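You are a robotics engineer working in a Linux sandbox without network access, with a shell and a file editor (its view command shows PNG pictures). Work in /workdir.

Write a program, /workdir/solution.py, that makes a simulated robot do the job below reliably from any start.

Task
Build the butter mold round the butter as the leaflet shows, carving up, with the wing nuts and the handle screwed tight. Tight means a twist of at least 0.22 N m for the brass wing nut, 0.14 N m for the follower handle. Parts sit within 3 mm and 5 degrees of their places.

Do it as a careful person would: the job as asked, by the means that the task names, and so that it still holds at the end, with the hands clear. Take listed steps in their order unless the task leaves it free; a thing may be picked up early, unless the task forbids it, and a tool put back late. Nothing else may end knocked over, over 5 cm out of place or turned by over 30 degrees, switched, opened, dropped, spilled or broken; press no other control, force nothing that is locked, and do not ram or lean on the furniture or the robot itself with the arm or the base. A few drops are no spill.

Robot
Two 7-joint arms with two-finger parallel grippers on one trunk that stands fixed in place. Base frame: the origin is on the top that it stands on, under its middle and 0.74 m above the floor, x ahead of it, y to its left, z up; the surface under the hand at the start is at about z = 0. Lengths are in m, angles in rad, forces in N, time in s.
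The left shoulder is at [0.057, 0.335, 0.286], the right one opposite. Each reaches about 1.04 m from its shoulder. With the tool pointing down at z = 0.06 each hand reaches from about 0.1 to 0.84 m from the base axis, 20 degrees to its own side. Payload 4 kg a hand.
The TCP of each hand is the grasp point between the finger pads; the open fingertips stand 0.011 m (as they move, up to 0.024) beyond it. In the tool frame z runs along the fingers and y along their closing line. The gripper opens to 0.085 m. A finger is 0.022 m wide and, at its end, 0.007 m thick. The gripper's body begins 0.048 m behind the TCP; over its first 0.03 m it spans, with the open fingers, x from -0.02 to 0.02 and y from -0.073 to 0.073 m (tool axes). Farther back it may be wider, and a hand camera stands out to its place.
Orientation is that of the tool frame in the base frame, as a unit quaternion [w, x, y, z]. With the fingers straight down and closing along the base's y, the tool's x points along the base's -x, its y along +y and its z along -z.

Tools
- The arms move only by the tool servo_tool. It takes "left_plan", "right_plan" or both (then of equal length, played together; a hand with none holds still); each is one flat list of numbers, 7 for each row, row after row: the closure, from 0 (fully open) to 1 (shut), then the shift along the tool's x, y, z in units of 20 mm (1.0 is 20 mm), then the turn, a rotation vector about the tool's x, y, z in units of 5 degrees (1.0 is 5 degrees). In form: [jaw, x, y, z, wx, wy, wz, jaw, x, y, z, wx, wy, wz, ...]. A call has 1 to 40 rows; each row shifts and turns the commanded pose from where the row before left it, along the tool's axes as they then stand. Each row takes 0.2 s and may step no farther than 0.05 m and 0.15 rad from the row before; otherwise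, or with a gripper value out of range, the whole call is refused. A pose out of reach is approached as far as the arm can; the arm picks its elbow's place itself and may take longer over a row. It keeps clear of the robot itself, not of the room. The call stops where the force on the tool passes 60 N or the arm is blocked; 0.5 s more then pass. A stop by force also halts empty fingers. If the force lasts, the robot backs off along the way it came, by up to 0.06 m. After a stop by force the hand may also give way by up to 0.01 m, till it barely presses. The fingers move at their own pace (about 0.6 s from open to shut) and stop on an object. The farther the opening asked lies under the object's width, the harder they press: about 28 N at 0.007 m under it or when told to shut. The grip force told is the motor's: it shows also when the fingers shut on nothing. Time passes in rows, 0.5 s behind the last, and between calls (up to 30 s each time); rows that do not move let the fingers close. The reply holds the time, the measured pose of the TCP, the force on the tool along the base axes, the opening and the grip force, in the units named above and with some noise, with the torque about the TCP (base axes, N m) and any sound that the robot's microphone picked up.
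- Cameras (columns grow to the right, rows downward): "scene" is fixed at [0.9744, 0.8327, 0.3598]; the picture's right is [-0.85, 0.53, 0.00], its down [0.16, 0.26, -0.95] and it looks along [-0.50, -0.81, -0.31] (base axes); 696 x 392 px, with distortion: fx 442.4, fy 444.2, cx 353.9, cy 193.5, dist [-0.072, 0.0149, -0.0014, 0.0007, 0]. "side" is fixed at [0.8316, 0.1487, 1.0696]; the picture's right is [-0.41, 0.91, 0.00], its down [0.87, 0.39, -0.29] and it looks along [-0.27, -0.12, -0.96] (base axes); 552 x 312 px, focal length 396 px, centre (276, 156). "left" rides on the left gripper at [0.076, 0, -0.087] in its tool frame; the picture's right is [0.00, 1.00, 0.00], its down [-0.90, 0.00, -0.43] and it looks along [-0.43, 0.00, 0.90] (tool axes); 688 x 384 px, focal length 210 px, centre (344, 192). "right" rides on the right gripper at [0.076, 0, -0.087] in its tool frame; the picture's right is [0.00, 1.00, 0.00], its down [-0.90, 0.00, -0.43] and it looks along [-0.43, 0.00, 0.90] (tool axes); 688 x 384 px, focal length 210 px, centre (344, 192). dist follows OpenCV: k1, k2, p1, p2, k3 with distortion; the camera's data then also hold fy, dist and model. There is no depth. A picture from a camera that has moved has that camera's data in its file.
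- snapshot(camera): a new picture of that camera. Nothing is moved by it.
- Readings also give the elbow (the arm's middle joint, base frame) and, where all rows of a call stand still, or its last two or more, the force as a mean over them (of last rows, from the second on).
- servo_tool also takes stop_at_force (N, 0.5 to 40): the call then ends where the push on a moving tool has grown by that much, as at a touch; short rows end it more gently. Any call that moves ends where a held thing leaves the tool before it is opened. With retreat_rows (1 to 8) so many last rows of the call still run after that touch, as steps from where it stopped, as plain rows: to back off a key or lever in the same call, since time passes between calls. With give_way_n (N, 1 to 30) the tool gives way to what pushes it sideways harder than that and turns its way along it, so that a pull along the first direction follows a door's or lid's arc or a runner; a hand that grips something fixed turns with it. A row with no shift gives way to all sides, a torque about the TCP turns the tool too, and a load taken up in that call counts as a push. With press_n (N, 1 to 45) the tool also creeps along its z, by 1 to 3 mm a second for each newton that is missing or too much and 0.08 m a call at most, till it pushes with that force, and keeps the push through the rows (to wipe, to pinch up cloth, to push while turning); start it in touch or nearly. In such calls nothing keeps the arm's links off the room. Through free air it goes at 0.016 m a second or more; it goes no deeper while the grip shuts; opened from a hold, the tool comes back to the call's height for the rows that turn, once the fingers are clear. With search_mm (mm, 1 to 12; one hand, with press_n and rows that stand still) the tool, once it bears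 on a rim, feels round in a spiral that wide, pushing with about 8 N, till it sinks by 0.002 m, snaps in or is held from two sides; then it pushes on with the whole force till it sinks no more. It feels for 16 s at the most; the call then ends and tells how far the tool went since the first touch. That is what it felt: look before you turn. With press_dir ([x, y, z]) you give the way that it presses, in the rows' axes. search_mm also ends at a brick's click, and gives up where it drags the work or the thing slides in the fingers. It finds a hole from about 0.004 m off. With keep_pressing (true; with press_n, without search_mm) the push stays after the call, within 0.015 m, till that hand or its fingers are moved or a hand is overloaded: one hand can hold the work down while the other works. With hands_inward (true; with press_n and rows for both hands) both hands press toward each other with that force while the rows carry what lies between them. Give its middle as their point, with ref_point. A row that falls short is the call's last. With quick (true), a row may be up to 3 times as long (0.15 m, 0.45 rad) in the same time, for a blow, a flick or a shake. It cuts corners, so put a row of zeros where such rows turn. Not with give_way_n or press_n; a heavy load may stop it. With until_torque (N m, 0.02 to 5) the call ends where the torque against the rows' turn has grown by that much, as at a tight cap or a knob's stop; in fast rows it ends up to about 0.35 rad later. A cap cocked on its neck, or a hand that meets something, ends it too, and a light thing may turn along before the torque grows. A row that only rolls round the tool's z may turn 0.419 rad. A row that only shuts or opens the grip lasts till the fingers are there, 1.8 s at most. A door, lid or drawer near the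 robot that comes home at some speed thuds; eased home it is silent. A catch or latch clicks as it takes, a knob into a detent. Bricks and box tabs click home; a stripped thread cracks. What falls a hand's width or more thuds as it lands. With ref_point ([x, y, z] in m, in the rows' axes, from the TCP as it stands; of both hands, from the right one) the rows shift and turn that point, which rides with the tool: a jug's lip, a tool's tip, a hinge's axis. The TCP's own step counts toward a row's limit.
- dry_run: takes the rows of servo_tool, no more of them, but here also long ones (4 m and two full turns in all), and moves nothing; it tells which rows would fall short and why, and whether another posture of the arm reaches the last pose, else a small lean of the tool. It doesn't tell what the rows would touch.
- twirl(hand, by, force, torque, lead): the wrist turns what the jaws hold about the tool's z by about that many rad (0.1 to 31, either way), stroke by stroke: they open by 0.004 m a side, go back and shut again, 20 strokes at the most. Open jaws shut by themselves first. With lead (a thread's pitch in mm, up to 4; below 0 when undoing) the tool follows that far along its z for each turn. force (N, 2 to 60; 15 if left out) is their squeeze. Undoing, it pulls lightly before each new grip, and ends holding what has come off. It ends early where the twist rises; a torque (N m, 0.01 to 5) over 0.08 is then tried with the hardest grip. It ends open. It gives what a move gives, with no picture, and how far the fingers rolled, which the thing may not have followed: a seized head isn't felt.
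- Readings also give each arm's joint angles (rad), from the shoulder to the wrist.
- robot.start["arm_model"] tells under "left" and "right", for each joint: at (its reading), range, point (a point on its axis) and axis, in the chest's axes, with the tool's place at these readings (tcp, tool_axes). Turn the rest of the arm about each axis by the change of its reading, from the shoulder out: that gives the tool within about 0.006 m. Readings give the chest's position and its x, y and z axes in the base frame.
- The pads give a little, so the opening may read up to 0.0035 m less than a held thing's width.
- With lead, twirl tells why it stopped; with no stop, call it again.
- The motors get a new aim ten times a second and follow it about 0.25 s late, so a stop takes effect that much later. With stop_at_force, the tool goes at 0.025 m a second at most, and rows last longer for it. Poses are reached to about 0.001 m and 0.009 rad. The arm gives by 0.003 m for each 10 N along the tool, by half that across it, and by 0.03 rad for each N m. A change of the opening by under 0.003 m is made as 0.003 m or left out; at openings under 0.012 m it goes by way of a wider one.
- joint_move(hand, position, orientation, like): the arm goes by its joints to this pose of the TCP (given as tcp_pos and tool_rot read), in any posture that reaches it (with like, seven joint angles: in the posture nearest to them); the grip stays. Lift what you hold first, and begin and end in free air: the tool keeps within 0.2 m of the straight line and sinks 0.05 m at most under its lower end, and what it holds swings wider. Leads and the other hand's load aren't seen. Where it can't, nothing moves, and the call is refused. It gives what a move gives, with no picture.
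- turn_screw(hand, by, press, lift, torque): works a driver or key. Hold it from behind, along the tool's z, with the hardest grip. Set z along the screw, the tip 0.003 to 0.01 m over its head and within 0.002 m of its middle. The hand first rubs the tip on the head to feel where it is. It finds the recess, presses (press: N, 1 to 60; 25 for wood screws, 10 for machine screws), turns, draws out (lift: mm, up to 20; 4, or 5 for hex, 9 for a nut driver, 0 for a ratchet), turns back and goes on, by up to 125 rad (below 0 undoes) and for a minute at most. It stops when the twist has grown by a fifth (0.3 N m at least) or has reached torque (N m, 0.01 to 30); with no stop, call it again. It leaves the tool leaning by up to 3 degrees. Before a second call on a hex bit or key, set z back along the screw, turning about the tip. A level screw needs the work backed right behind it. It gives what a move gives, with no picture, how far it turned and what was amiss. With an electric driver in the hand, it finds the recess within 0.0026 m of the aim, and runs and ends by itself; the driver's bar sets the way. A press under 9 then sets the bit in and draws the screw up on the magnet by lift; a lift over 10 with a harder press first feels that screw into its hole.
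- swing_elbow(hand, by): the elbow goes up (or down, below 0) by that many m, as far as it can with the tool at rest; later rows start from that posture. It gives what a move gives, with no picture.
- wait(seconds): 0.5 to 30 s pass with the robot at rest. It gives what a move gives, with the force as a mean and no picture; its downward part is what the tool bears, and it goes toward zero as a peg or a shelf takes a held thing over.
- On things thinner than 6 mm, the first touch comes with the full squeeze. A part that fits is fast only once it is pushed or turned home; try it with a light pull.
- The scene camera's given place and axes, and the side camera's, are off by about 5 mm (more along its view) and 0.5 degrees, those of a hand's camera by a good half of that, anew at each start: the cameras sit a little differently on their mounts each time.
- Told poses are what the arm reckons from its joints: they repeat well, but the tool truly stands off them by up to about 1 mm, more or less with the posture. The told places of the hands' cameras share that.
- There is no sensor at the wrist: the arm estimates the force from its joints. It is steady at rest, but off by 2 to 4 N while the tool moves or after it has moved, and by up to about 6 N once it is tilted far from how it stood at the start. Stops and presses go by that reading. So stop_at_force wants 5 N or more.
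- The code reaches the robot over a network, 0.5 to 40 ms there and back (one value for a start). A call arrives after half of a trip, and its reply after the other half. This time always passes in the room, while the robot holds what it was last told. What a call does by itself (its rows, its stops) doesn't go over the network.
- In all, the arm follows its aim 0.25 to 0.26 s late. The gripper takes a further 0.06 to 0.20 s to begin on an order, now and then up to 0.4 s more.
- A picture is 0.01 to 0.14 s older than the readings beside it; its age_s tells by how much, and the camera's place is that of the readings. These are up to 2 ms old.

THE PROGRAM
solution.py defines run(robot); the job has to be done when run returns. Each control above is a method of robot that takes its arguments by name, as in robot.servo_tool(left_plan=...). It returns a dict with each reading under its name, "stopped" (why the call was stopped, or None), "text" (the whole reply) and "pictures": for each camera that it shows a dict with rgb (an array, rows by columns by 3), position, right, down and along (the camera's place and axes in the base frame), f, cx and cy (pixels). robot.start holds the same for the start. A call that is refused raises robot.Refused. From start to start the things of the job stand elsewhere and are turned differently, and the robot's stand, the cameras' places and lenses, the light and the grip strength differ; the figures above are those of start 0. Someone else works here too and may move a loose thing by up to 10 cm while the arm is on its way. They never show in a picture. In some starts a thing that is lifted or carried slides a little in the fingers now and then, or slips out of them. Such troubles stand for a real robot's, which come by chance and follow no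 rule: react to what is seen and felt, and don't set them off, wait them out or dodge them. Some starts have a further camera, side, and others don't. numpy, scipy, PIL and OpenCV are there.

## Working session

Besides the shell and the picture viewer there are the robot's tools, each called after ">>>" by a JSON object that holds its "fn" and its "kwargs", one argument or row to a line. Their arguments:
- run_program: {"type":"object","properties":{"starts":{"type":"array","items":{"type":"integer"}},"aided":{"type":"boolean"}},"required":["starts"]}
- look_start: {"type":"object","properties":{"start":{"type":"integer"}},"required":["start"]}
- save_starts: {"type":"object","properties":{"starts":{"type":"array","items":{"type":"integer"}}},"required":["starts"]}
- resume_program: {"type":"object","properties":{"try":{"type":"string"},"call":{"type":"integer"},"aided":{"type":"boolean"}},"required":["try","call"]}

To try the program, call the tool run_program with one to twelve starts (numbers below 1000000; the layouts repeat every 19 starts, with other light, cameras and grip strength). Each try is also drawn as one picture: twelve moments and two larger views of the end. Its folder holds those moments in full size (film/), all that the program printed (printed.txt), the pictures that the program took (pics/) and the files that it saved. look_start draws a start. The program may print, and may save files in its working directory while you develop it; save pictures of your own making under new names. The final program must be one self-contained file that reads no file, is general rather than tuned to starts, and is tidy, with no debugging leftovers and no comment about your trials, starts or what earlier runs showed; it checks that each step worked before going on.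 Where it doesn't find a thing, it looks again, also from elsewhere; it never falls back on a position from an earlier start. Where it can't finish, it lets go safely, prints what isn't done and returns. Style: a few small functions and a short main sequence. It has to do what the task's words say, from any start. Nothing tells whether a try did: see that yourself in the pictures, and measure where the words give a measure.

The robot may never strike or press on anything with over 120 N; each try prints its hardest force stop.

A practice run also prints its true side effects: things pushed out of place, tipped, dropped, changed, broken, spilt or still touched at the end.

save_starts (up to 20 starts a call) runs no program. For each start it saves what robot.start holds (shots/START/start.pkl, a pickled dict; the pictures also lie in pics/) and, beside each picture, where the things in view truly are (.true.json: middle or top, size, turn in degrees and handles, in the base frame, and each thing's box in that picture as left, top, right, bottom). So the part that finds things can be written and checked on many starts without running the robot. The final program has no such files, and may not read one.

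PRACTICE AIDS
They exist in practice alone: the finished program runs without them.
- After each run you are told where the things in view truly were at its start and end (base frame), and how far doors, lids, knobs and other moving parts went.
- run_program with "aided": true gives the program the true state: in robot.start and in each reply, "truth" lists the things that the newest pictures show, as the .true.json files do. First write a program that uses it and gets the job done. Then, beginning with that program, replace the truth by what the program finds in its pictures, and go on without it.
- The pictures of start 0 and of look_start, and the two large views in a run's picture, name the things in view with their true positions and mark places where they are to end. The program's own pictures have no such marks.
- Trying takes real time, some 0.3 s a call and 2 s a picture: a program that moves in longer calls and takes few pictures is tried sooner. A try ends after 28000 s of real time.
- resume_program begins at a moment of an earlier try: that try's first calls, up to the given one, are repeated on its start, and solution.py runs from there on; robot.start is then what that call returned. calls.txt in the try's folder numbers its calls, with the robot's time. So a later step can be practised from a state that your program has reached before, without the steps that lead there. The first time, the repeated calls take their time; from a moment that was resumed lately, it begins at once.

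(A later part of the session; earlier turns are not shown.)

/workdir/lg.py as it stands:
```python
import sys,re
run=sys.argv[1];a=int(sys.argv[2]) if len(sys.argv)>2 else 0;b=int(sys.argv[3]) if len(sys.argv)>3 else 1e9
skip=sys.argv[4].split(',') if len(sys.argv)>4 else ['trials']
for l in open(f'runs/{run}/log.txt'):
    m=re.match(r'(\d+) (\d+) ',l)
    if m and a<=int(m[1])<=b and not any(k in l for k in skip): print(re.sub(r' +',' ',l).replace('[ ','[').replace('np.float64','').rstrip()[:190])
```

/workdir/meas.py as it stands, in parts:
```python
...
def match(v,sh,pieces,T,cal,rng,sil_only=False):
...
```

View /workdir/v/a.png

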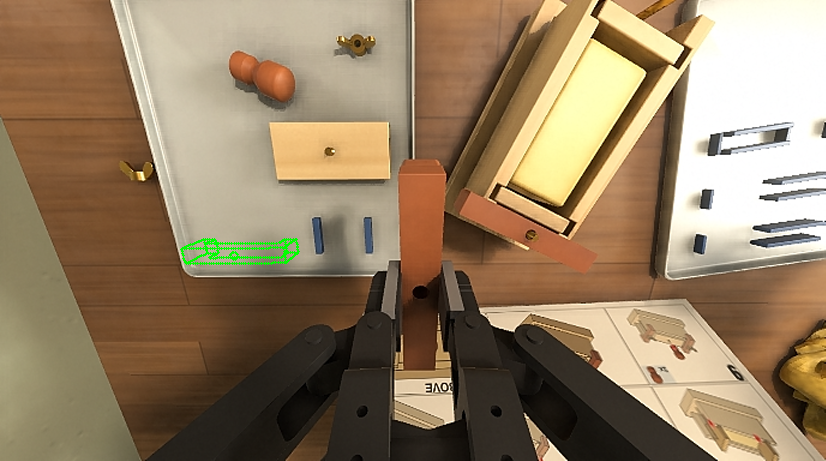

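>>> {"fn": "run_program", "kwargs": {
  "starts": [114,115,116,117,118,141,125,129,131,132,143,148],
  "aided": true
}}

```text
start 114: the program ran to its end; ended at 1202 s after 683 calls; force stops 0; side effects: none; picture: runs/031_start114/film.png
truly, at the start (base frame, m): mold base middle [0.466, -0.009, 0.062], turned -111.0 degrees; carved plate middle [0.435, 0.225, 0.018], turned 90.0 degrees; butter block middle [0.617, -0.376, 0.03], turned -109.0 degrees; side board middle [0.435, -0.298, 0.046], turned 87.0 degrees; end board middle [0.547, -0.363, 0.039], turned 87.0 degrees; yoke middle [0.475, 0.332, 0.02], turned 90.0 degrees; side board middle [0.49, -0.301, 0.046], turned 87.0 degrees; end board middle [0.553, -0.243, 0.039], turned 87.0 degrees; yoke middle [0.649, 0.438, 0.016], turned 68.0 degrees; follower board middle [0.53, 0.225, 0.025], turned 90.0 degrees; brass wing nut middle [0.63, 0.195, 0.014], turned 90.0 degrees; brass wing nut middle [0.636, 0.327, 0.012], turned -114.0 degrees; follower handle middle [0.499, 0.449, 0.015], turned 89.0 degrees; enamel tray middle [0.535, 0.28, 0.008], turned 90.0 degrees; butter mold leaflet middle [0.231, -0.043, 0.133], turned 95.0 degrees; enamel tray middle [0.545, -0.303, 0.01], turned 87.0 degrees
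truly, at the end (base frame, m): mold base middle [0.468, -0.01, 0.062], turned -114.0 degrees; carved plate middle [0.468, -0.01, 0.036], turned 65.0 degrees; butter block middle [0.467, -0.011, 0.068], turned 66.0 degrees; side board middle [0.5, -0.024, 0.058], turned 66.0 degrees; end board middle [0.44, -0.07, 0.065], turned 155.0 degrees; yoke middle [0.503, 0.066, 0.1], turned 65.0 degrees; side board middle [0.436, 0.005, 0.058], turned -114.0 degrees; end board middle [0.497, 0.051, 0.065], turned 155.0 degrees; yoke middle [0.433, -0.086, 0.1], turned 65.0 degrees; follower board middle [0.469, -0.008, 0.107], turned 65.0 degrees; brass wing nut middle [0.502, 0.065, 0.126], turned -147.0 degrees; brass wing nut middle [0.434, -0.086, 0.126], turned 7.0 degrees; follower handle middle [0.469, -0.008, 0.137], turned -130.0 degrees; enamel tray middle [0.545, -0.303, 0.01], turned 87.0 degrees; enamel tray middle [0.535, 0.28, 0.008], turned 90.0 degrees; yellow t-shirt middle [0.213, -0.486, 0.034], its own corners (two of the hem, then the upper outer ends) [[0.213, -0.417, 0.002], [0.213, -0.474, 0.001], [0.12, -0.515, 0.001], [0.295, -0.427, 0.005]], the middle of its top edge [0.208, -0.577, 0.002], 21% lying open
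[]

start 115: the program ran to its end; ended at 1427 s after 811 calls; force stops 0; side effects: none; picture: runs/031_start115/film.png
truly, at the start (base frame, m): mold base middle [0.49, -0.017, 0.062], turned 179.0 degrees; carved plate middle [0.385, 0.175, 0.018], turned 90.0 degrees; butter block middle [0.568, -0.347, 0.03], turned 90.0 degrees; side board middle [0.368, -0.348, 0.046], turned 90.0 degrees; end board middle [0.483, -0.407, 0.039], turned 90.0 degrees; yoke middle [0.425, 0.282, 0.02], turned 90.0 degrees; side board middle [0.423, -0.347, 0.046], turned 90.0 degrees; end board middle [0.483, -0.287, 0.039], turned 90.0 degrees; yoke middle [0.442, 0.367, 0.018], turned -161.0 degrees; follower board middle [0.48, 0.175, 0.025], turned 90.0 degrees; brass wing nut middle [0.58, 0.145, 0.014], turned 90.0 degrees; brass wing nut middle [0.548, 0.235, 0.012], turned 144.0 degrees; follower handle middle [0.604, 0.394, 0.015], turned 19.0 degrees; enamel tray middle [0.485, 0.23, 0.008], turned 90.0 degrees; enamel tray middle [0.478, -0.347, 0.01], turned 90.0 degrees; butter mold leaflet middle [0.194, -0.041, 0.133], turned 91.0 degrees
truly, at the end (base frame, m): mold base middle [0.493, -0.018, 0.062], turned 178.0 degrees; carved plate middle [0.492, -0.017, 0.036], turned 178.0 degrees; butter block middle [0.495, -0.017, 0.068], turned 179.0 degrees; side board middle [0.494, 0.017, 0.058], turned 178.0 degrees; end board middle [0.426, -0.015, 0.065], turned 88.0 degrees; yoke middle [0.575, -0.02, 0.1], turned -1.0 degrees; side board middle [0.492, -0.052, 0.058], turned -2.0 degrees; end board middle [0.56, -0.019, 0.065], turned 88.0 degrees; yoke middle [0.411, -0.015, 0.1], turned 178.0 degrees; follower board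 middle [0.492, -0.018, 0.107], turned 177.0 degrees; brass wing nut middle [0.576, -0.02, 0.126], turned -156.0 degrees; brass wing nut middle [0.41, -0.015, 0.126], turned 13.0 degrees; follower handle middle [0.492, -0.018, 0.137], turned -96.0 degrees; enamel tray middle [0.477, -0.341, 0.01], turned 91.0 degrees; enamel tray middle [0.487, 0.228, 0.008], turned 89.0 degrees; yellow t-shirt middle [0.163, -0.537, 0.034], its own corners (two of the hem, then the upper outer ends) [[0.163, -0.467, 0.002], [0.163, -0.524, 0.001], [0.069, -0.565, 0.001], [0.245, -0.477, 0.005]], the middle of its top edge [0.158, -0.628, 0.002], 21% lying open
Setback: the butter is not where it was.
Setback: the fingers did not close on the follower.
[]

start 116: the program ran to its end; ended at 1221 s after 696 calls; force stops 0; side effects: none; picture: runs/031_start116/film.png
truly, at the start (base frame, m): mold base middle [0.428, -0.068, 0.062], turned 25.0 degrees; carved plate middle [0.385, 0.175, 0.018], turned 90.0 degrees; butter block middle [0.586, -0.36, 0.03], turned 86.0 degrees; side board middle [0.386, -0.346, 0.046], turned 86.0 degrees; end board middle [0.497, -0.414, 0.039], turned 86.0 degrees; yoke middle [0.407, 0.322, 0.02], turned -65.0 degrees; side board middle [0.441, -0.35, 0.046], turned 86.0 degrees; end board middle [0.505, -0.294, 0.039], turned 86.0 degrees; yoke middle [0.534, 0.391, 0.018], turned 41.0 degrees; follower board middle [0.48, 0.175, 0.025], turned 90.0 degrees; brass wing nut middle [0.58, 0.145, 0.014], turned 90.0 degrees; brass wing nut middle [0.542, 0.261, 0.012], turned 77.0 degrees; follower handle middle [0.4, 0.446, 0.015], turned -36.0 degrees; enamel tray middle [0.485, 0.23, 0.008], turned 90.0 degrees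; enamel tray middle [0.496, -0.354, 0.01], turned 86.0 degrees; butter mold leaflet middle [0.193, -0.062, 0.133], turned 89.0 degrees
truly, at the end (base frame, m): mold base middle [0.43, -0.068, 0.062], turned 25.0 degrees; carved plate middle [0.431, -0.068, 0.036], turned -156.0 degrees; butter block middle [0.432, -0.068, 0.068], turned 25.0 degrees; side board middle [0.445, -0.1, 0.058], turned 25.0 degrees; end board middle [0.368, -0.094, 0.065], turned 114.0 degrees; yoke middle [0.506, -0.034, 0.1], turned -155.0 degrees; side board middle [0.415, -0.037, 0.058], turned -155.0 degrees; end board middle [0.491, -0.04, 0.065], turned 115.0 degrees; yoke middle [0.355, -0.103, 0.1], turned 25.0 degrees; follower board middle [0.43, -0.069, 0.107], turned 24.0 degrees; brass wing nut middle [0.506, -0.034, 0.126], turned -161.0 degrees; brass wing nut middle [0.355, -0.103, 0.126], turned -5.0 degrees; follower handle middle [0.43, -0.069, 0.137], turned -29.0 degrees; enamel tray middle [0.496, -0.354, 0.01], turned 86.0 degrees; enamel tray middle [0.484, 0.229, 0.008], turned 90.0 degrees; yellow t-shirt middle [0.163, -0.536, 0.034], its own corners (two of the hem, then the upper outer ends) [[0.163, -0.467, 0.002], [0.163, -0.524, 0.001], [0.07, -0.565, 0.001], [0.245, -0.477, 0.005]], the middle of its top edge [0.158, -0.627, 0.002], 21% lying open
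Setback: the fingers did not close on the butter.
[]

start 117: the program ran to its end; ended at 1301 s after 742 calls; force stops 0; side effects: none; picture: runs/031_start117/film.png
truly, at the start (base frame, m): mold base middle [0.479, 0.004, 0.062], turned 155.0 degrees; carved plate middle [0.435, 0.225, 0.018], turned 90.0 degrees; butter block middle [0.636, -0.333, 0.03], turned -167.0 degrees; side board middle [0.437, -0.304, 0.046], turned 96.0 degrees; end board middle [0.557, -0.352, 0.039], turned 96.0 degrees; yoke middle [0.475, 0.332, 0.02], turned 90.0 degrees; side board middle [0.491, -0.299, 0.046], turned 96.0 degrees; end board middle [0.545, -0.233, 0.039], turned 96.0 degrees; yoke middle [0.445, 0.449, 0.018], turned -174.0 degrees; follower board middle [0.53, 0.225, 0.025], turned 90.0 degrees; brass wing nut middle [0.63, 0.195, 0.014], turned 90.0 degrees; brass wing nut middle [0.629, 0.346, 0.012], turned -17.0 degrees; follower handle middle [0.533, 0.454, 0.015], turned 111.0 degrees; enamel tray middle [0.535, 0.28, 0.008], turned 90.0 degrees; butter mold leaflet middle [0.232, -0.045, 0.133], turned 94.0 degrees; enamel tray middle [0.546, -0.293, 0.01], turned 96.0 degrees
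truly, at the end (base frame, m): mold base middle [0.479, 0.004, 0.062], turned 154.0 degrees; carved plate middle [0.48, 0.004, 0.036], turned 155.0 degrees; butter block middle [0.479, 0.003, 0.068], turned 155.0 degrees; side board middle [0.464, -0.027, 0.058], turned -25.0 degrees; end board middle [0.539, -0.025, 0.065], turned 65.0 degrees; yoke middle [0.404, 0.04, 0.1], turned -25.0 degrees; side board middle [0.494, 0.036, 0.058], turned 155.0 degrees; end board middle [0.42, 0.035, 0.065], turned -116.0 degrees; yoke middle [0.553, -0.031, 0.1], turned -25.0 degrees; follower board middle [0.478, 0.005, 0.107], turned 154.0 degrees; brass wing nut middle [0.405, 0.04, 0.126], turned -154.0 degrees; brass wing nut middle [0.554, -0.032, 0.126], turned 22.0 degrees; follower handle middle [0.478, 0.005, 0.137], turned -107.0 degrees; enamel tray middle [0.546, -0.293, 0.01], turned 96.0 degrees; enamel tray middle [0.537, 0.28, 0.008], turned 90.0 degrees; yellow t-shirt middle [0.213, -0.486, 0.034], its own corners (two of the hem, then the upper outer ends) [[0.213, -0.417, 0.002], [0.213, -0.474, 0.001], [0.12, -0.515, 0.001], [0.295, -0.427, 0.005]], the middle of its top edge [0.208, -0.577, 0.002], 21% lying open
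Setback: the left arm stopped in row 2 (left hand): the held thing left the tool; the commanded pose is now the measured one.
[]

start 118: the program ran to its end; ended at 1364 s after 772 calls; force stops 0; side effects: none; picture: runs/031_start118/film.png
truly, at the start (base frame, m): mold base middle [0.429, -0.049, 0.062], turned -28.0 degrees; carved plate middle [0.385, 0.175, 0.018], turned 90.0 degrees; butter block middle [0.541, -0.404, 0.03], turned -95.0 degrees; side board middle [0.368, -0.359, 0.046], turned 94.0 degrees; end board middle [0.487, -0.412, 0.039], turned 94.0 degrees; yoke middle [0.407, 0.27, 0.02], turned -106.0 degrees; side board middle [0.423, -0.356, 0.046], turned 94.0 degrees; end board middle [0.479, -0.293, 0.039], turned 94.0 degrees; yoke middle [0.424, 0.365, 0.018], turned -15.0 degrees; follower board middle [0.48, 0.175, 0.025], turned 90.0 degrees; brass wing nut middle [0.58, 0.145, 0.014], turned 90.0 degrees; brass wing nut middle [0.548, 0.259, 0.011], turned -23.0 degrees; follower handle middle [0.512, 0.338, 0.019], turned -47.0 degrees; enamel tray middle [0.478, -0.353, 0.01], turned 94.0 degrees; butter mold leaflet middle [0.181, -0.041, 0.133], turned 89.0 degrees; enamel tray middle [0.485, 0.23, 0.008], turned 90.0 degrees
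truly, at the end (base frame, m): mold base middle [0.427, -0.048, 0.062], turned -30.0 degrees; carved plate middle [0.427, -0.049, 0.036], turned -30.0 degrees; butter block middle [0.426, -0.05, 0.068], turned -30.0 degrees; side board middle [0.41, -0.079, 0.058], turned -30.0 degrees; end board middle [0.484, -0.082, 0.065], turned 60.0 degrees; yoke middle [0.354, -0.006, 0.1], turned -29.0 degrees; side board middle [0.444, -0.018, 0.058], turned 150.0 degrees; end board middle [0.369, -0.015, 0.065], turned -120.0 degrees; yoke middle [0.498, -0.089, 0.1], turned 150.0 degrees; follower board middle [0.427, -0.049, 0.107], turned 150.0 degrees; brass wing nut middle [0.355, -0.007, 0.126], turned -162.0 degrees; brass wing nut middle [0.499, -0.09, 0.126], turned 20.0 degrees; follower handle middle [0.427, -0.049, 0.137], turned -105.0 degrees; enamel tray middle [0.478, -0.353, 0.01], turned 93.0 degrees; enamel tray middle [0.485, 0.23, 0.008], turned 90.0 degrees; yellow t-shirt middle [0.163, -0.537, 0.034], its own corners (two of the hem, then the upper outer ends) [[0.163, -0.467, 0.002], [0.163, -0.524, 0.001], [0.069, -0.565, 0.001], [0.245, -0.477, 0.005]], the middle of its top edge [0.158, -0.628, 0.002], 21% lying open
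Setback: the right arm stopped in row 2 (right hand): the held thing left the tool; the commanded pose is now the measured one.
[]

start 141: the program ran to its end; ended at 701 s after 338 calls; force stops 0; side effects: none; picture: runs/031_start141/film.png
truly, at the start (base frame, m): mold base middle [0.51, 0.0, 0.062], turned 27.0 degrees; carved plate middle [0.435, 0.225, 0.018], turned 90.0 degrees; butter block middle [0.643, -0.306, 0.03], turned 87.0 degrees; side board middle [0.444, -0.294, 0.046], turned 87.0 degrees; end board middle [0.555, -0.361, 0.039], turned 87.0 degrees; yoke middle [0.475, 0.332, 0.02], turned 90.0 degrees; side board middle [0.499, -0.297, 0.046], turned 87.0 degrees; end board middle [0.562, -0.241, 0.039], turned 87.0 degrees; yoke middle [0.516, 0.449, 0.016], turned -77.0 degrees; follower board middle [0.53, 0.225, 0.025], turned 90.0 degrees; brass wing nut middle [0.63, 0.195, 0.014], turned 90.0 degrees; brass wing nut middle [0.631, 0.418, 0.015], turned -45.0 degrees; follower handle middle [0.595, 0.33, 0.019], turned 48.0 degrees; butter mold leaflet middle [0.245, -0.04, 0.133], turned 88.0 degrees; enamel tray middle [0.554, -0.301, 0.01], turned 87.0 degrees; enamel tray middle [0.535, 0.28, 0.008], turned 90.0 degrees
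truly, at the end (base frame, m): mold base middle [0.51, 0.0, 0.062], turned 27.0 degrees; carved plate middle [0.51, -0.001, 0.036], turned -154.0 degrees; butter block middle [0.503, -0.001, 0.093], turned -153.0 degrees; side board middle [0.444, -0.294, 0.046], turned 87.0 degrees; end board middle [0.555, -0.361, 0.039], turned 87.0 degrees; yoke middle [0.475, 0.332, 0.02], turned 90.0 degrees; side board middle [0.499, -0.297, 0.046], turned 87.0 degrees; end board middle [0.562, -0.241, 0.039], turned 87.0 degrees; yoke middle [0.516, 0.449, 0.016], turned -77.0 degrees; follower board middle [0.512, 0.001, 0.055], turned -153.0 degrees; brass wing nut middle [0.63, 0.195, 0.014], turned 90.0 degrees; brass wing nut middle [0.631, 0.418, 0.015], turned -45.0 degrees; follower handle middle [0.596, 0.329, 0.019], turned -10.0 degrees; enamel tray middle [0.554, -0.301, 0.01], turned 87.0 degrees; enamel tray middle [0.535, 0.28, 0.008], turned 90.0 degrees; yellow t-shirt middle [0.213, -0.487, 0.034], its own corners (two of the hem, then the upper outer ends) [[0.213, -0.417, 0.002], [0.213, -0.474, 0.001], [0.119, -0.515, 0.001], [0.295, -0.427, 0.005]], the middle of its top edge [0.208, -0.578, 0.002], 21% lying open
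Setback: the butter is not in its seat.
Setback: the butter is not in its seat.
Setback: the butter is not where it was.
Setback: the butter is not where it was.
Setback: the butter is not where it was.
FAILED Trouble('the butter could not be added')
[]

start 125: the program ran to its end; ended at 51 s after 28 calls; force stops 0; side effects: none; picture: runs/031_start125/film.png
truly, at the start (base frame, m): mold base middle [0.542, -0.081, 0.062], turned -26.0 degrees; carved plate middle [0.435, 0.125, 0.018], turned 90.0 degrees; butter block middle [0.635, -0.366, 0.03], turned 99.0 degrees; side board middle [0.437, -0.397, 0.046], turned 99.0 degrees; end board middle [0.56, -0.438, 0.039], turned 99.0 degrees; yoke middle [0.475, 0.232, 0.02], turned 90.0 degrees; side board middle [0.492, -0.388, 0.046], turned 99.0 degrees; end board middle [0.542, -0.32, 0.039], turned 99.0 degrees; yoke middle [0.595, 0.293, 0.02], turned 79.0 degrees; follower board middle [0.53, 0.125, 0.025], turned 90.0 degrees; brass wing nut middle [0.63, 0.095, 0.014], turned 90.0 degrees; brass wing nut middle [0.511, 0.347, 0.008], turned 88.0 degrees; follower handle middle [0.602, 0.185, 0.019], turned 68.0 degrees; butter mold leaflet middle [0.241, -0.106, 0.133], turned 93.0 degrees; enamel tray middle [0.546, -0.38, 0.01], turned 99.0 degrees; enamel tray middle [0.535, 0.18, 0.008], turned 90.0 degrees
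truly, at the end (base frame, m): mold base middle [0.542, -0.081, 0.062], turned -26.0 degrees; carved plate middle [0.435, 0.125, 0.018], turned 90.0 degrees; butter block middle [0.635, -0.366, 0.03], turned 99.0 degrees; side board middle [0.437, -0.397, 0.046], turned 99.0 degrees; end board middle [0.56, -0.438, 0.039], turned 99.0 degrees; yoke middle [0.475, 0.232, 0.02], turned 90.0 degrees; side board middle [0.492, -0.388, 0.046], turned 99.0 degrees; end board middle [0.542, -0.32, 0.039], turned 99.0 degrees; yoke middle [0.595, 0.293, 0.02], turned 79.0 degrees; follower board middle [0.53, 0.125, 0.025], turned 90.0 degrees; brass wing nut middle [0.63, 0.095, 0.014], turned 90.0 degrees; brass wing nut middle [0.511, 0.347, 0.008], turned 88.0 degrees; follower handle middle [0.602, 0.185, 0.019], turned 68.0 degrees; enamel tray middle [0.546, -0.38, 0.01], turned 99.0 degrees; enamel tray middle [0.535, 0.18, 0.008], turned 90.0 degrees; yellow t-shirt middle [0.213, -0.586, 0.034], its own corners (two of the hem, then the upper outer ends) [[0.213, -0.517, 0.002], [0.213, -0.574, 0.001], [0.12, -0.615, 0.001], [0.295, -0.527, 0.005]], the middle of its top edge [0.208, -0.677, 0.002], 21% lying open
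FAILED Trouble('the right arm fell short')
[]

start 129: the program ran to its end; ended at 733 s after 347 calls; force stops 0; side effects: none; picture: runs/031_start129/film.png
truly, at the start (base frame, m): mold base middle [0.468, 0.031, 0.062], turned 57.0 degrees; carved plate middle [0.385, 0.275, 0.018], turned 90.0 degrees; butter block middle [0.575, -0.31, 0.03], turned 110.0 degrees; side board middle [0.375, -0.25, 0.046], turned 90.0 degrees; end board middle [0.49, -0.31, 0.039], turned 90.0 degrees; yoke middle [0.425, 0.382, 0.02], turned 90.0 degrees; side board middle [0.43, -0.25, 0.046], turned 90.0 degrees; end board middle [0.49, -0.19, 0.039], turned 90.0 degrees; yoke middle [0.425, 0.432, 0.02], turned 90.0 degrees; follower board middle [0.48, 0.275, 0.025], turned 90.0 degrees; brass wing nut middle [0.58, 0.245, 0.014], turned 90.0 degrees; brass wing nut middle [0.582, 0.356, 0.012], turned 69.0 degrees; follower handle middle [0.514, 0.505, 0.015], turned 79.0 degrees; enamel tray middle [0.485, 0.33, 0.008], turned 90.0 degrees; enamel tray middle [0.485, -0.25, 0.01], turned 90.0 degrees; butter mold leaflet middle [0.186, -0.018, 0.133], turned 85.0 degrees
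truly, at the end (base frame, m): mold base middle [0.469, 0.033, 0.062], turned 56.0 degrees; carved plate middle [0.47, 0.034, 0.036], turned 56.0 degrees; butter block middle [0.47, 0.033, 0.068], turned -124.0 degrees; side board middle [0.441, 0.052, 0.071], turned -124.0 degrees; end board middle [0.49, -0.31, 0.039], turned 90.0 degrees; yoke middle [0.425, 0.382, 0.02], turned 90.0 degrees; side board middle [0.498, 0.014, 0.058], turned 56.0 degrees; end board middle [0.49, -0.19, 0.039], turned 90.0 degrees; yoke middle [0.425, 0.432, 0.02], turned 90.0 degrees; follower board middle [0.48, 0.275, 0.025], turned 90.0 degrees; brass wing nut middle [0.58, 0.245, 0.014], turned 90.0 degrees; brass wing nut middle [0.583, 0.358, 0.011], turned 69.0 degrees; follower handle middle [0.514, 0.505, 0.015], turned 79.0 degrees; enamel tray middle [0.485, 0.33, 0.008], turned 90.0 degrees; enamel tray middle [0.485, -0.25, 0.01], turned 90.0 degrees; yellow t-shirt middle [0.163, -0.436, 0.034], its own corners (two of the hem, then the upper outer ends) [[0.163, -0.367, 0.002], [0.163, -0.424, 0.001], [0.07, -0.465, 0.001], [0.245, -0.377, 0.005]], the middle of its top edge [0.158, -0.527, 0.002], 21% lying open
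Setback: the side board is not in its seat.
Setback: the side board is not where it was.
Setback: the side board is not where it was.
Setback: the side board is not where it was.
Setback: the side board is not where it was.
FAILED Trouble('the side board could not be added')
[]

start 131: the program ran to its end; ended at 1185 s after 700 calls; force stops 0; side effects: none; picture: runs/031_start131/film.png
truly, at the start (base frame, m): mold base middle [0.486, -0.075, 0.062], turned 26.0 degrees; carved plate middle [0.435, 0.175, 0.018], turned 90.0 degrees; butter block middle [0.636, -0.368, 0.03], turned 90.0 degrees; side board middle [0.447, -0.338, 0.046], turned 91.0 degrees; end board middle [0.563, -0.395, 0.039], turned 91.0 degrees; yoke middle [0.475, 0.282, 0.02], turned 90.0 degrees; side board middle [0.502, -0.337, 0.046], turned 91.0 degrees; end board middle [0.56, -0.275, 0.039], turned 91.0 degrees; yoke middle [0.489, 0.384, 0.018], turned -147.0 degrees; follower board middle [0.53, 0.175, 0.025], turned 90.0 degrees; brass wing nut middle [0.63, 0.145, 0.014], turned 90.0 degrees; brass wing nut middle [0.632, 0.399, 0.008], turned -44.0 degrees; follower handle middle [0.648, 0.296, 0.019], turned -147.0 degrees; enamel tray middle [0.535, 0.23, 0.008], turned 90.0 degrees; butter mold leaflet middle [0.248, -0.061, 0.133], turned 89.0 degrees; enamel tray middle [0.557, -0.335, 0.01], turned 91.0 degrees
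truly, at the end (base frame, m): mold base middle [0.487, -0.076, 0.062], turned 25.0 degrees; carved plate middle [0.488, -0.076, 0.036], turned -155.0 degrees; butter block middle [0.489, -0.075, 0.068], turned -155.0 degrees; side board middle [0.473, -0.044, 0.058], turned -155.0 degrees; end board middle [0.427, -0.104, 0.065], turned 115.0 degrees; yoke middle [0.563, -0.041, 0.1], turned 26.0 degrees; side board middle [0.503, -0.108, 0.058], turned 25.0 degrees; end board middle [0.548, -0.046, 0.065], turned 116.0 degrees; yoke middle [0.414, -0.112, 0.1], turned -154.0 degrees; follower board middle [0.489, -0.076, 0.107], turned 24.0 degrees; brass wing nut middle [0.562, -0.04, 0.126], turned -153.0 degrees; brass wing nut middle [0.412, -0.112, 0.126], turned 6.0 degrees; follower handle middle [0.489, -0.076, 0.137], turned -134.0 degrees; enamel tray middle [0.556, -0.335, 0.01], turned 91.0 degrees; enamel tray middle [0.535, 0.23, 0.008], turned 90.0 degrees; yellow t-shirt middle [0.213, -0.536, 0.034], its own corners (two of the hem, then the upper outer ends) [[0.213, -0.467, 0.002], [0.213, -0.524, 0.001], [0.12, -0.565, 0.001], [0.295, -0.477, 0.005]], the middle of its top edge [0.208, -0.627, 0.002], 21% lying open
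[]

start 132: the program ran to its end; ended at 1288 s after 723 calls; force stops 0; side effects: none; picture: runs/031_start132/film.png
truly, at the start (base frame, m): mold base middle [0.426, 0.045, 0.062], turned 170.0 degrees; carved plate middle [0.385, 0.225, 0.018], turned 90.0 degrees; butter block middle [0.575, -0.359, 0.03], turned -76.0 degrees; side board middle [0.361, -0.299, 0.046], turned 93.0 degrees; end board middle [0.479, -0.352, 0.039], turned 93.0 degrees; yoke middle [0.54, 0.439, 0.018], turned 0.0 degrees; side board middle [0.416, -0.296, 0.046], turned 93.0 degrees; end board middle [0.473, -0.233, 0.039], turned 93.0 degrees; yoke middle [0.595, 0.449, 0.018], turned 167.0 degrees; follower board middle [0.48, 0.225, 0.025], turned 90.0 degrees; brass wing nut middle [0.58, 0.195, 0.014], turned 90.0 degrees; brass wing nut middle [0.375, 0.399, 0.012], turned -23.0 degrees; follower handle middle [0.438, 0.393, 0.019], turned -6.0 degrees; enamel tray middle [0.485, 0.28, 0.008], turned 90.0 degrees; enamel tray middle [0.471, -0.293, 0.01], turned 93.0 degrees; butter mold leaflet middle [0.185, -0.024, 0.133], turned 91.0 degrees
truly, at the end (base frame, m): mold base middle [0.427, 0.045, 0.062], turned 170.0 degrees; carved plate middle [0.428, 0.045, 0.036], turned 170.0 degrees; butter block middle [0.429, 0.045, 0.068], turned -10.0 degrees; side board middle [0.422, 0.01, 0.058], turned -10.0 degrees; end board middle [0.494, 0.034, 0.065], turned 80.0 degrees; yoke middle [0.345, 0.058, 0.1], turned -9.0 degrees; side board middle [0.433, 0.079, 0.058], turned 170.0 degrees; end board middle [0.362, 0.057, 0.065], turned 81.0 degrees; yoke middle [0.509, 0.03, 0.1], turned -10.0 degrees; follower board middle [0.49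, 0.225, 0.025], turned 89.0 degrees; brass wing nut middle [0.345, 0.059, 0.126], turned -174.0 degrees; brass wing nut middle [0.581, 0.202, 0.014], turned 134.0 degrees; follower handle middle [0.451, 0.399, 0.019], turned 61.0 degrees; enamel tray middle [0.471, -0.293, 0.01], turned 93.0 degrees; enamel tray middle [0.496, 0.28, 0.008], turned 89.0 degrees; yellow t-shirt middle [0.163, -0.487, 0.034], its own corners (two of the hem, then the upper outer ends) [[0.163, -0.417, 0.002], [0.163, -0.474, 0.001], [0.069, -0.515, 0.001], [0.245, -0.427, 0.005]], the middle of its top edge [0.158, -0.578, 0.002], 21% lying open
Setback: the fingers met something at the wing nut.
Setback: the left arm stopped in row 10 (left hand): the held thing left the tool; the commanded pose is now the measured one.
Setback: the left arm stopped in row 20 (left hand): the held thing left the tool; the commanded pose is now the measured one.
Setback: the fingers did not close on the wing nut.
Setback: the left arm fell short.
FAILED Trouble('the wing nut could not be added')
[]

start 143: the program ran to its end; ended at 1801 s after 954 calls; force stops 0; side effects: none; picture: runs/031_start143/film.png
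truly, at the start (base frame, m): mold base middle [0.431, -0.039, 0.062], turned -152.0 degrees; carved plate middle [0.392, 0.174, 0.018], turned 90.0 degrees; butter block middle [0.58, -0.377, 0.03], turned -93.0 degrees; side board middle [0.379, -0.344, 0.046], turned 89.0 degrees; end board middle [0.493, -0.406, 0.039], turned 89.0 degrees; yoke middle [0.545, 0.243, 0.02], turned -3.0 degrees; side board middle [0.434, -0.345, 0.046], turned 89.0 degrees; end board middle [0.495, -0.286, 0.039], turned 89.0 degrees; yoke middle [0.513, 0.381, 0.018], turned -179.0 degrees; follower board middle [0.487, 0.174, 0.025], turned 90.0 degrees; brass wing nut middle [0.587, 0.144, 0.014], turned 90.0 degrees; brass wing nut middle [0.441, 0.28, 0.012], turned 153.0 degrees; follower handle middle [0.404, 0.394, 0.015], turned 170.0 degrees; enamel tray middle [0.489, -0.346, 0.01], turned 89.0 degrees; butter mold leaflet middle [0.182, -0.065, 0.133], turned 90.0 degrees; enamel tray middle [0.492, 0.229, 0.008], turned 90.0 degrees
truly, at the end (base frame, m): mold base middle [0.431, -0.039, 0.062], turned -152.0 degrees; carved plate middle [0.431, -0.039, 0.036], turned -151.0 degrees; butter block middle [0.578, -0.376, 0.03], turned -93.0 degrees; side board middle [0.414, -0.009, 0.058], turned -152.0 degrees; end board middle [0.372, -0.071, 0.065], turned 119.0 degrees; yoke middle [0.504, -0.001, 0.1], turned 29.0 degrees; side board middle [0.448, -0.07, 0.058], turned 28.0 degrees; end board middle [0.49, -0.009, 0.065], turned 118.0 degrees; yoke middle [0.358, -0.079, 0.1], turned -151.0 degrees; follower board middle [0.43, -0.04, 0.055], turned 28.0 degrees; brass wing nut middle [0.504, 0.0, 0.126], turned -151.0 degrees; brass wing nut middle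 [0.358, -0.078, 0.126], turned -1.0 degrees; follower handle middle [0.404, 0.394, 0.015], turned 170.0 degrees; enamel tray middle [0.489, -0.346, 0.01], turned 89.0 degrees; enamel tray middle [0.494, 0.228, 0.008], turned 90.0 degrees; yellow t-shirt middle [0.163, -0.537, 0.034], its own corners (two of the hem, then the upper outer ends) [[0.163, -0.467, 0.002], [0.163, -0.524, 0.001], [0.069, -0.565, 0.001], [0.245, -0.477, 0.005]], the middle of its top edge [0.158, -0.628, 0.002], 21% lying open
Setback: the fingers did not close on the follower.
Setback: the fingers did not close on the follower.
Setback: the fingers did not close on the follower.
Setback: the fingers did not close on the follower.
Setback: the fingers did not close on the follower.
FAILED Trouble('the follower could not be added')
[]

start 148: the program ran to its end; ended at 1251 s after 746 calls; force stops 0; side effects: none; picture: runs/031_start148/film.png
truly, at the start (base frame, m): mold base middle [0.468, 0.031, 0.062], turned 57.0 degrees; carved plate middle [0.385, 0.275, 0.018], turned 90.0 degrees; butter block middle [0.575, -0.31, 0.03], turned 110.0 degrees; side board middle [0.375, -0.25, 0.046], turned 90.0 degrees; end board middle [0.49, -0.31, 0.039], turned 90.0 degrees; yoke middle [0.425, 0.382, 0.02], turned 90.0 degrees; side board middle [0.43, -0.25, 0.046], turned 90.0 degrees; end board middle [0.49, -0.19, 0.039], turned 90.0 degrees; yoke middle [0.425, 0.432, 0.02], turned 90.0 degrees; follower board middle [0.48, 0.275, 0.025], turned 90.0 degrees; brass wing nut middle [0.58, 0.245, 0.014], turned 90.0 degrees; brass wing nut middle [0.582, 0.356, 0.012], turned 69.0 degrees; follower handle middle [0.514, 0.505, 0.015], turned 79.0 degrees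; enamel tray middle [0.485, 0.33, 0.008], turned 90.0 degrees; enamel tray middle [0.485, -0.25, 0.01], turned 90.0 degrees; butter mold leaflet middle [0.186, -0.018, 0.133], turned 85.0 degrees
truly, at the end (base frame, m): mold base middle [0.47, 0.031, 0.062], turned 57.0 degrees; carved plate middle [0.47, 0.032, 0.036], turned 57.0 degrees; butter block middle [0.47, 0.032, 0.068], turned -123.0 degrees; side board middle [0.441, 0.05, 0.058], turned -123.0 degrees; end board middle [0.434, -0.026, 0.065], turned 147.0 degrees; yoke middle [0.516, 0.1, 0.1], turned 57.0 degrees; side board middle [0.499, 0.012, 0.058], turned 57.0 degrees; end board middle [0.508, 0.086, 0.065], turned 146.0 degrees; yoke middle [0.425, -0.038, 0.1], turned 57.0 degrees; follower board middle [0.47, 0.03, 0.107], turned 56.0 degrees; brass wing nut middle [0.515, 0.1, 0.126], turned -145.0 degrees; brass wing nut middle [0.424, -0.039, 0.126], turned -1.0 degrees; follower handle middle [0.47, 0.03, 0.137], turned -125.0 degrees; enamel tray middle [0.485, 0.329, 0.008], turned 90.0 degrees; enamel tray middle [0.485, -0.25, 0.01], turned 90.0 degrees; yellow t-shirt middle [0.163, -0.436, 0.034], its own corners (two of the hem, then the upper outer ends) [[0.163, -0.367, 0.002], [0.163, -0.424, 0.001], [0.07, -0.465, 0.001], [0.245, -0.377, 0.005]], the middle of its top edge [0.158, -0.527, 0.002], 21% lying open
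[]
```

```bash
cd /workdir
for r in 141 143; do python lg.py 031_start$r 0 125 trials,best | grep -i "butter\|follower\|plate\|held\|pinch" | cut -c1-150; echo; done
```

```text
51 85 found plate 0.89 [434.58 224.37 17.08] 90.25 0.06
51 85 found butter 0.46 [534.34 229.51 26.96] 90.3 0.06
51 85 found butter 0.26 [434.92 -264.96 30.18] 85.62 0.02
51 85 found butter 0.24 [579.46 -253.14 34.12] 87.68 0.01
51 85 found follower 0.31 [685.3 619.16 25.52] 70.87 0.0
51 85 found follower 0.26 [650.1 202.84 25.39] 89.74 0.0
51 85 found follower 0.25 [622.49 392.31 12.37] 0.15 0.0
57 128 found plate 0.96 [435.36 225.05 18.8 ] 90.2 0.11
60 135 pick plate [434.97 224.97 11.97 0.03 0.1 90.2 ] [-0.07 0.38 0.04 0. -0.03 0.01] 0.99
67 147 held [-0.03 0.07 -0.24 -0. -0.07 0.02] 0.89 56.1
70 154 held [-0.04 0. 0.14 -0. 0.07 0.01] 0.92 56.1
76 160 sits plate [0.22 0.26 -0. -0. -0. -0.25] 0.91
82 172 found butter 0.46 [530.19 228.27 24.77] 90.2 0.01
85 179 pick butter [530.09 225.9 -10.88 0.13 -0.24 90.31] [-2.37 0.11 -9.65 -0.05 -0.23 0.1 ] 0.64
90 186 pinch 56.1 31.0
94 193 held [-1.2 -0.03 3.13 -0. -0.34 -0. ] 0.48 56.1
97 199 held [-0.3 0.05 1.31 0. -0. 0.02] 0.51 56.1
103 205 sits butter [-5.27 2.83 0.19 -0.04 0.02 -0. ] 0.8
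112 222 sits butter [-0.97 0.43 -0.01 -0. -0.01 -0.15] 0.24
112 222 SETBACK the butter is not in its seat

51 86 found plate 0.9 [392.13 174.12 18.78] 90.09 0.11
51 86 found plate 0.58 [391.78 173.39 7.99] 90.24 0.08
51 86 found butter 0.36 [482.5 172.52 25.52] 90.12 0.03
51 86 found butter 0.23 [374.43 -350. 20.95] 88.6 0.01
51 86 found follower 0.28 [703.97 375.2 14.66] 89.99 0.01
51 86 found follower 0.25 [580.32 -371.75 19.8 ] 87.25 0.03
51 86 found follower 0.23 [580.89 340.18 14.77] 0.26 0.02
57 128 found plate 0.97 [391.31 174.37 18. ] 90.17 0.02
60 135 pick plate [391.27 174.83 11.88 0.01 0.02 90.2 ] [0.47 0.04 0.04 0. -0. 0.04] 0.99
67 147 held [-0.3 0.05 -0.03 -0. -0.12 -0.02] 0.76 56.1
70 154 held [0.17 0.09 -0.3 -0. -0.02 -0.03] 0.92 56.1
78 162 sits plate [-0.3 0.5 -0.02 -0. 0.01 0.38] 0.75
84 174 found butter 0.47 [484.66 174.79 26.25] 90.27 0.07
87 181 pick butter [486.21 172.28 -8.64 -0.04 0.07 90.25] [-2.49 -1.5 -8.9 0.08 0.02 -0.02] 0.55
92 188 pinch 56.1 39.5
96 193 held [-4.79 0.05 5.96 0. -0.14 0.04] 0.77 56.1
99 199 held [0.01 0.01 0.34 0. -0.07 -0.01] 0.75 56.1
107 208 sits butter [-4.83 -2.53 0.77 0.04 -0.1 0.37] 0.81
116 221 sits butter [0.4 -1.93 -0.03 -0.01 0. 0.66] 0.4
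```

```bash
cd /workdir && python lg.py 031_start125 0 125 trials,best; tail -6 runs/031_start125/calls.log | cut -c1-250; grep -A22 "== 2[67] " runs/031_start125/texts.log | grep -v "^left" | cut -c1-260 | tail -32
```

```text
0 0 STEP 0
26 36 found base 0.65 [541.12 -80.18 64.37] 154.38 0.36
27 47 Traceback (most recent call last):
23 snapshot {'camera': 'right'} 
24 servo_tool {'right_plan': 6} p [ 369.9 -150.4  209.8] F [-0.3, 1.0, -0.2] T [-0.16, -0.17, 0.02] w 85.3 0.1 q7 -1.025 
25 wait {'seconds': 0.5} 
26 snapshot {'camera': 'right'} 
27 servo_tool {'right_plan': 16} p [ 469.7 -101.1  191.6] F [0.1, 0.1, 0.4] T [-0.1, 0.07, 0.05] w 85.3 0.0 q7 -2.517 
28 servo_tool {'right_plan': 15} p [ 479.6 -450.3  251.3] F [0.7, 1.9, -0.9] T [-0.31, 0.01, 0.05] w 85.3 0.0 q7 -0.131 
== 26 snapshot 
 taken
== 27 servo_tool 
 t: 47.2
right_tcp_pos: [0.4697, -0.1011, 0.1916]
right_tool_rot: [0.061, 0.877, -0.461, 0.12]
right_force: [0.1, 0.1, 0.4]
right_torque: [-0.1, 0.07, 0.05]
right_grip_width: 0.0853
right_finger_force: 0.0
right_joint angles: [3.061, -1.049, 1.583, 1.656, 1.211, 1.737, -2.517]
right_elbow: [0.4209, -0.3469, 0.501]
right hand out of reach, approached as far as the arm can: row 10 (row 10: joint 1 at its end (1 is at the shoulder); short by 0.013 m and 0.105 rad)
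right joints allow a turn about the tool's z of: [0.524, -5.585]
chest position: [-0.0002, -0.0, 0.2859]
chest axes: [[1.0, 0.0, 0.0], [0.0, 1.0, 0.0], [0.0, 0.0, 1.0]]
== 28 servo_tool 
```

```bash
cd /workdir && cat > jq.py <<'E'
import re,sys,numpy as np
def joints(run):
    out=[];n=0;d={}
    for l in open(f'runs/{run}/texts.log'):
        if l.startswith('=='): n=int(l.split()[1])
        m=re.match(r'(left|right)_(tcp_pos|joint angles|elbow): (\[.*\])',l)
        if m:
            d[m[1],m[2]]=eval(m[3])
            if m[2]=='elbow': out.append((n,m[1],d[m[1],'tcp_pos'],d[m[1],'joint angles'],d[m[1],'elbow']))
    return out
if __name__=='__main__':
    last=None
    for n,s,p,q,e in joints(sys.argv[1]):
        if s==sys.argv[2] and int(sys.argv[3])<=n<=int(sys.argv[4]) and (last is None or np.abs(np.subtract(q,last)).max()>.02): print(n,np.round(np.array(p)*1000).tolist(),np.round(q,2).tolist(),np.round(np.array(e)*1000).tolist());last=q
E
python jq.py 031_start125 right 0 30; echo; python jq.py 026_start106 right 0 40; python - <<'E'
from jq import *
import glob
for r in sorted(glob.glob('runs/026*')+glob.glob('runs/031*')):
    J=joints(r[5:]);o=r[5:]
    for s in('left','right'):
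        Q=np.array([q for n,t,p,q,e in J if t==s]);o+=f' {s} q1 {Q[:,0].min():.1f}..{Q[:,0].max():.1f} q2 {Q[:,1].min():.2f} q3 {Q[:,2].min():.1f}..{Q[:,2].max():.1f} q5 {Q[:,4].min():.1f}..{Q[:,4].max():.1f} q6 {Q[:,5].min():.2f}'
    print(o)
E
```

```text
1 [480.0, -450.0, 250.0] [2.21, -0.47, 2.24, 1.63, 0.39, 1.23, 0.65] [184.0, -471.0, 663.0]
15 [370.0, -400.0, 210.0] [1.91, -0.02, 2.24, 2.21, -0.06, 0.75, 0.36] [76.0, -329.0, 707.0]
18 [520.0, -400.0, 209.0] [2.38, -0.43, 2.39, 1.8, 0.36, 0.87, -0.13] [196.0, -438.0, 670.0]
21 [518.0, -150.0, 209.0] [2.92, -0.56, 2.23, 1.69, 0.63, 1.02, -0.89] [277.0, -362.0, 645.0]
24 [370.0, -150.0, 210.0] [2.75, -0.26, 2.0, 2.09, 0.48, 0.87, -1.02] [163.0, -357.0, 693.0]
27 [470.0, -101.0, 192.0] [3.06, -1.05, 1.58, 1.66, 1.21, 1.74, -2.52] [421.0, -347.0, 501.0]
28 [480.0, -450.0, 251.0] [2.17, -1.28, 1.05, 1.63, 1.21, 2.05, -0.13] [295.0, -656.0, 410.0]

1 [479.0, -450.0, 250.0] [-0.78, 0.46, -0.74, 1.59, 0.32, 1.23, 0.67] [184.0, -463.0, 665.0]
15 [370.0, -400.0, 210.0] [-0.96, 0.07, -0.73, 2.17, 0.01, 0.75, 0.23] [69.0, -356.0, 706.0]
18 [521.0, -400.0, 210.0] [-0.61, 0.43, -0.62, 1.76, 0.31, 0.88, -0.12] [196.0, -434.0, 670.0]
21 [520.0, -150.0, 211.0] [0.01, 0.49, -0.59, 1.64, 0.43, 0.97, -0.76] [256.0, -334.0, 658.0]
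24 [369.0, -150.0, 210.0] [0.04, 0.19, -0.66, 2.05, 0.31, 0.82, -0.88] [137.0, -334.0, 700.0]
27 [543.0, -67.0, 177.0] [0.57, 0.87, -0.16, 1.0, 0.36, 1.55, -2.45] [333.0, -161.0, 558.0]
30 [592.0, -101.0, 169.0] [0.1, 0.92, -0.62, 1.01, 0.37, 1.43, -0.92] [391.0, -302.0, 544.0]
33 [537.0, -101.0, 179.0] [-0.38, 0.82, -1.16, 1.66, 0.67, 0.87, 0.35] [340.0, -450.0, 576.0]
36 [495.0, -60.0, 169.0] [0.01, 0.92, -1.24, 1.54, 1.02, 1.37, 1.29] [391.0, -337.0, 546.0]
39 [480.0, -451.0, 250.0] [-0.95, 0.58, -1.09, 1.58, 0.53, 1.31, 0.48] [185.0, -521.0, 640.0]
026_start104 left q1 -1.0..1.4 q2 0.04 q3 -1.6..1.2 q5 -1.0..1.2 q6 0.43 right q1 -1.3..0.8 q2 0.05 q3 -1.1..0.1 q5 -0.0..0.9 q6 0.70
026_start106 left q1 -0.4..1.0 q2 0.03 q3 -0.6..0.5 q5 -0.5..0.4 q6 0.48 right q1 -1.0..0.6 q2 0.07 q3 -1.2..-0.1 q5 0.0..1.0 q6 0.67
026_start107 left q1 -0.9..1.3 q2 0.04 q3 -1.5..1.4 q5 -1.1..1.2 q6 0.39 right q1 -0.8..0.7 q2 0.06 q3 -1.1..0.0 q5 -0.0..0.9 q6 0.66
026_start108 left q1 -1.2..1.4 q2 0.07 q3 -1.8..1.6 q5 -1.1..1.2 q6 0.50 right q1 -0.7..0.9 q2 0.04 q3 -1.0..0.4 q5 -0.1..0.8 q6 0.60
026_start109 left q1 -0.6..1.5 q2 0.02 q3 -1.6..1.6 q5 -1.0..1.1 q6 0.40 right q1 -1.1..1.1 q2 0.03 q3 -1.1..0.4 q5 -0.3..0.7 q6 0.58
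026_start110 left q1 -1.3..1.4 q2 0.02 q3 -1.8..1.6 q5 -1.1..1.4 q6 0.23 right q1 -1.5..1.0 q2 0.04 q3 -2.0..0.3 q5 -0.2..1.2 q6 0.51
026_start111 left q1 -1.1..1.3 q2 0.05 q3 -1.6..1.4 q5 -1.1..1.2 q6 0.44 right q1 -0.6..0.8 q2 0.04 q3 -0.8..0.4 q5 -0.2..0.7 q6 0.57
026_start122 left q1 -0.6..0.9 q2 0.04 q3 -0.8..0.3 q5 -0.3..0.6 q6 0.44 right q1 -0.8..0.8 q2 0.06 q3 -1.1..0.1 q5 -0.0..0.9 q6 0.75
031_start114 left q1 -0.7..1.5 q2 0.04 q3 -1.7..1.3 q5 -1.1..1.3 q6 0.43 right q1 -0.6..1.0 q2 0.04 q3 -0.9..0.3 q5 -0.1..0.7 q6 0.61
031_start115 left q1 -1.0..1.5 q2 0.04 q3 -1.7..1.3 q5 -0.9..1.4 q6 0.40 right q1 -1.5..0.8 q2 0.05 q3 -1.4..0.1 q5 -0.0..0.9 q6 0.55
031_start116 left q1 -1.0..1.5 q2 0.04 q3 -1.7..1.3 q5 -1.0..1.3 q6 0.28 right q1 -1.2..0.8 q2 0.04 q3 -1.1..0.1 q5 -0.0..0.8 q6 0.60
031_start117 left q1 -1.2..1.4 q2 0.04 q3 -1.6..1.5 q5 -1.1..1.2 q6 0.43 right q1 -0.9..1.1 q2 0.04 q3 -1.1..0.2 q5 -0.1..0.8 q6 0.65
031_start118 left q1 -0.9..1.6 q2 0.03 q3 -1.6..1.3 q5 -1.0..1.2 q6 0.41 right q1 -1.3..0.8 q2 0.06 q3 -1.3..-0.0 q5 -0.0..0.9 q6 0.62
031_start125 left q1 -0.3..0.7 q2 0.03 q3 -0.3..0.2 q5 -0.1..0.1 q6 0.75 right q1 1.9..3.1 q2 -1.28 q3 1.0..2.4 q5 -0.1..1.2 q6 0.75
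031_start129 left q1 -0.8..0.9 q2 0.04 q3 -0.9..0.3 q5 -0.3..0.6 q6 0.37 right q1 -1.4..1.0 q2 0.04 q3 -1.3..0.3 q5 -0.1..0.8 q6 0.56
031_start131 left q1 -0.8..1.5 q2 0.04 q3 -1.2..1.4 q5 -1.1..1.0 q6 0.44 right q1 -0.9..0.7 q2 0.05 q3 -1.2..0.0 q5 -0.1..0.9 q6 0.67
031_start132 left q1 -0.7..3.1 q2 -1.83 q3 -1.8..2.7 q5 -0.9..1.4 q6 0.19 right q1 -1.0..1.1 q2 0.04 q3 -1.0..0.2 q5 -0.1..0.8 q6 0.53
031_start141 left q1 -1.1..1.0 q2 0.04 q3 -1.1..0.4 q5 -0.4..0.6 q6 0.43 right q1 -1.2..0.9 q2 0.04 q3 -1.1..0.3 q5 -0.1..0.8 q6 0.51
031_start143 left q1 -1.0..1.8 q2 0.04 q3 -1.7..1.7 q5 -1.0..1.3 q6 0.41 right q1 -1.5..1.0 q2 0.03 q3 -1.5..0.3 q5 -0.1..1.0 q6 0.55
031_start148 left q1 -1.3..1.5 q2 0.05 q3 -1.6..1.4 q5 -1.0..1.2 q6 0.39 right q1 -0.7..1.0 q2 0.04 q3 -0.9..0.3 q5 -0.1..0.8 q6 0.52
```

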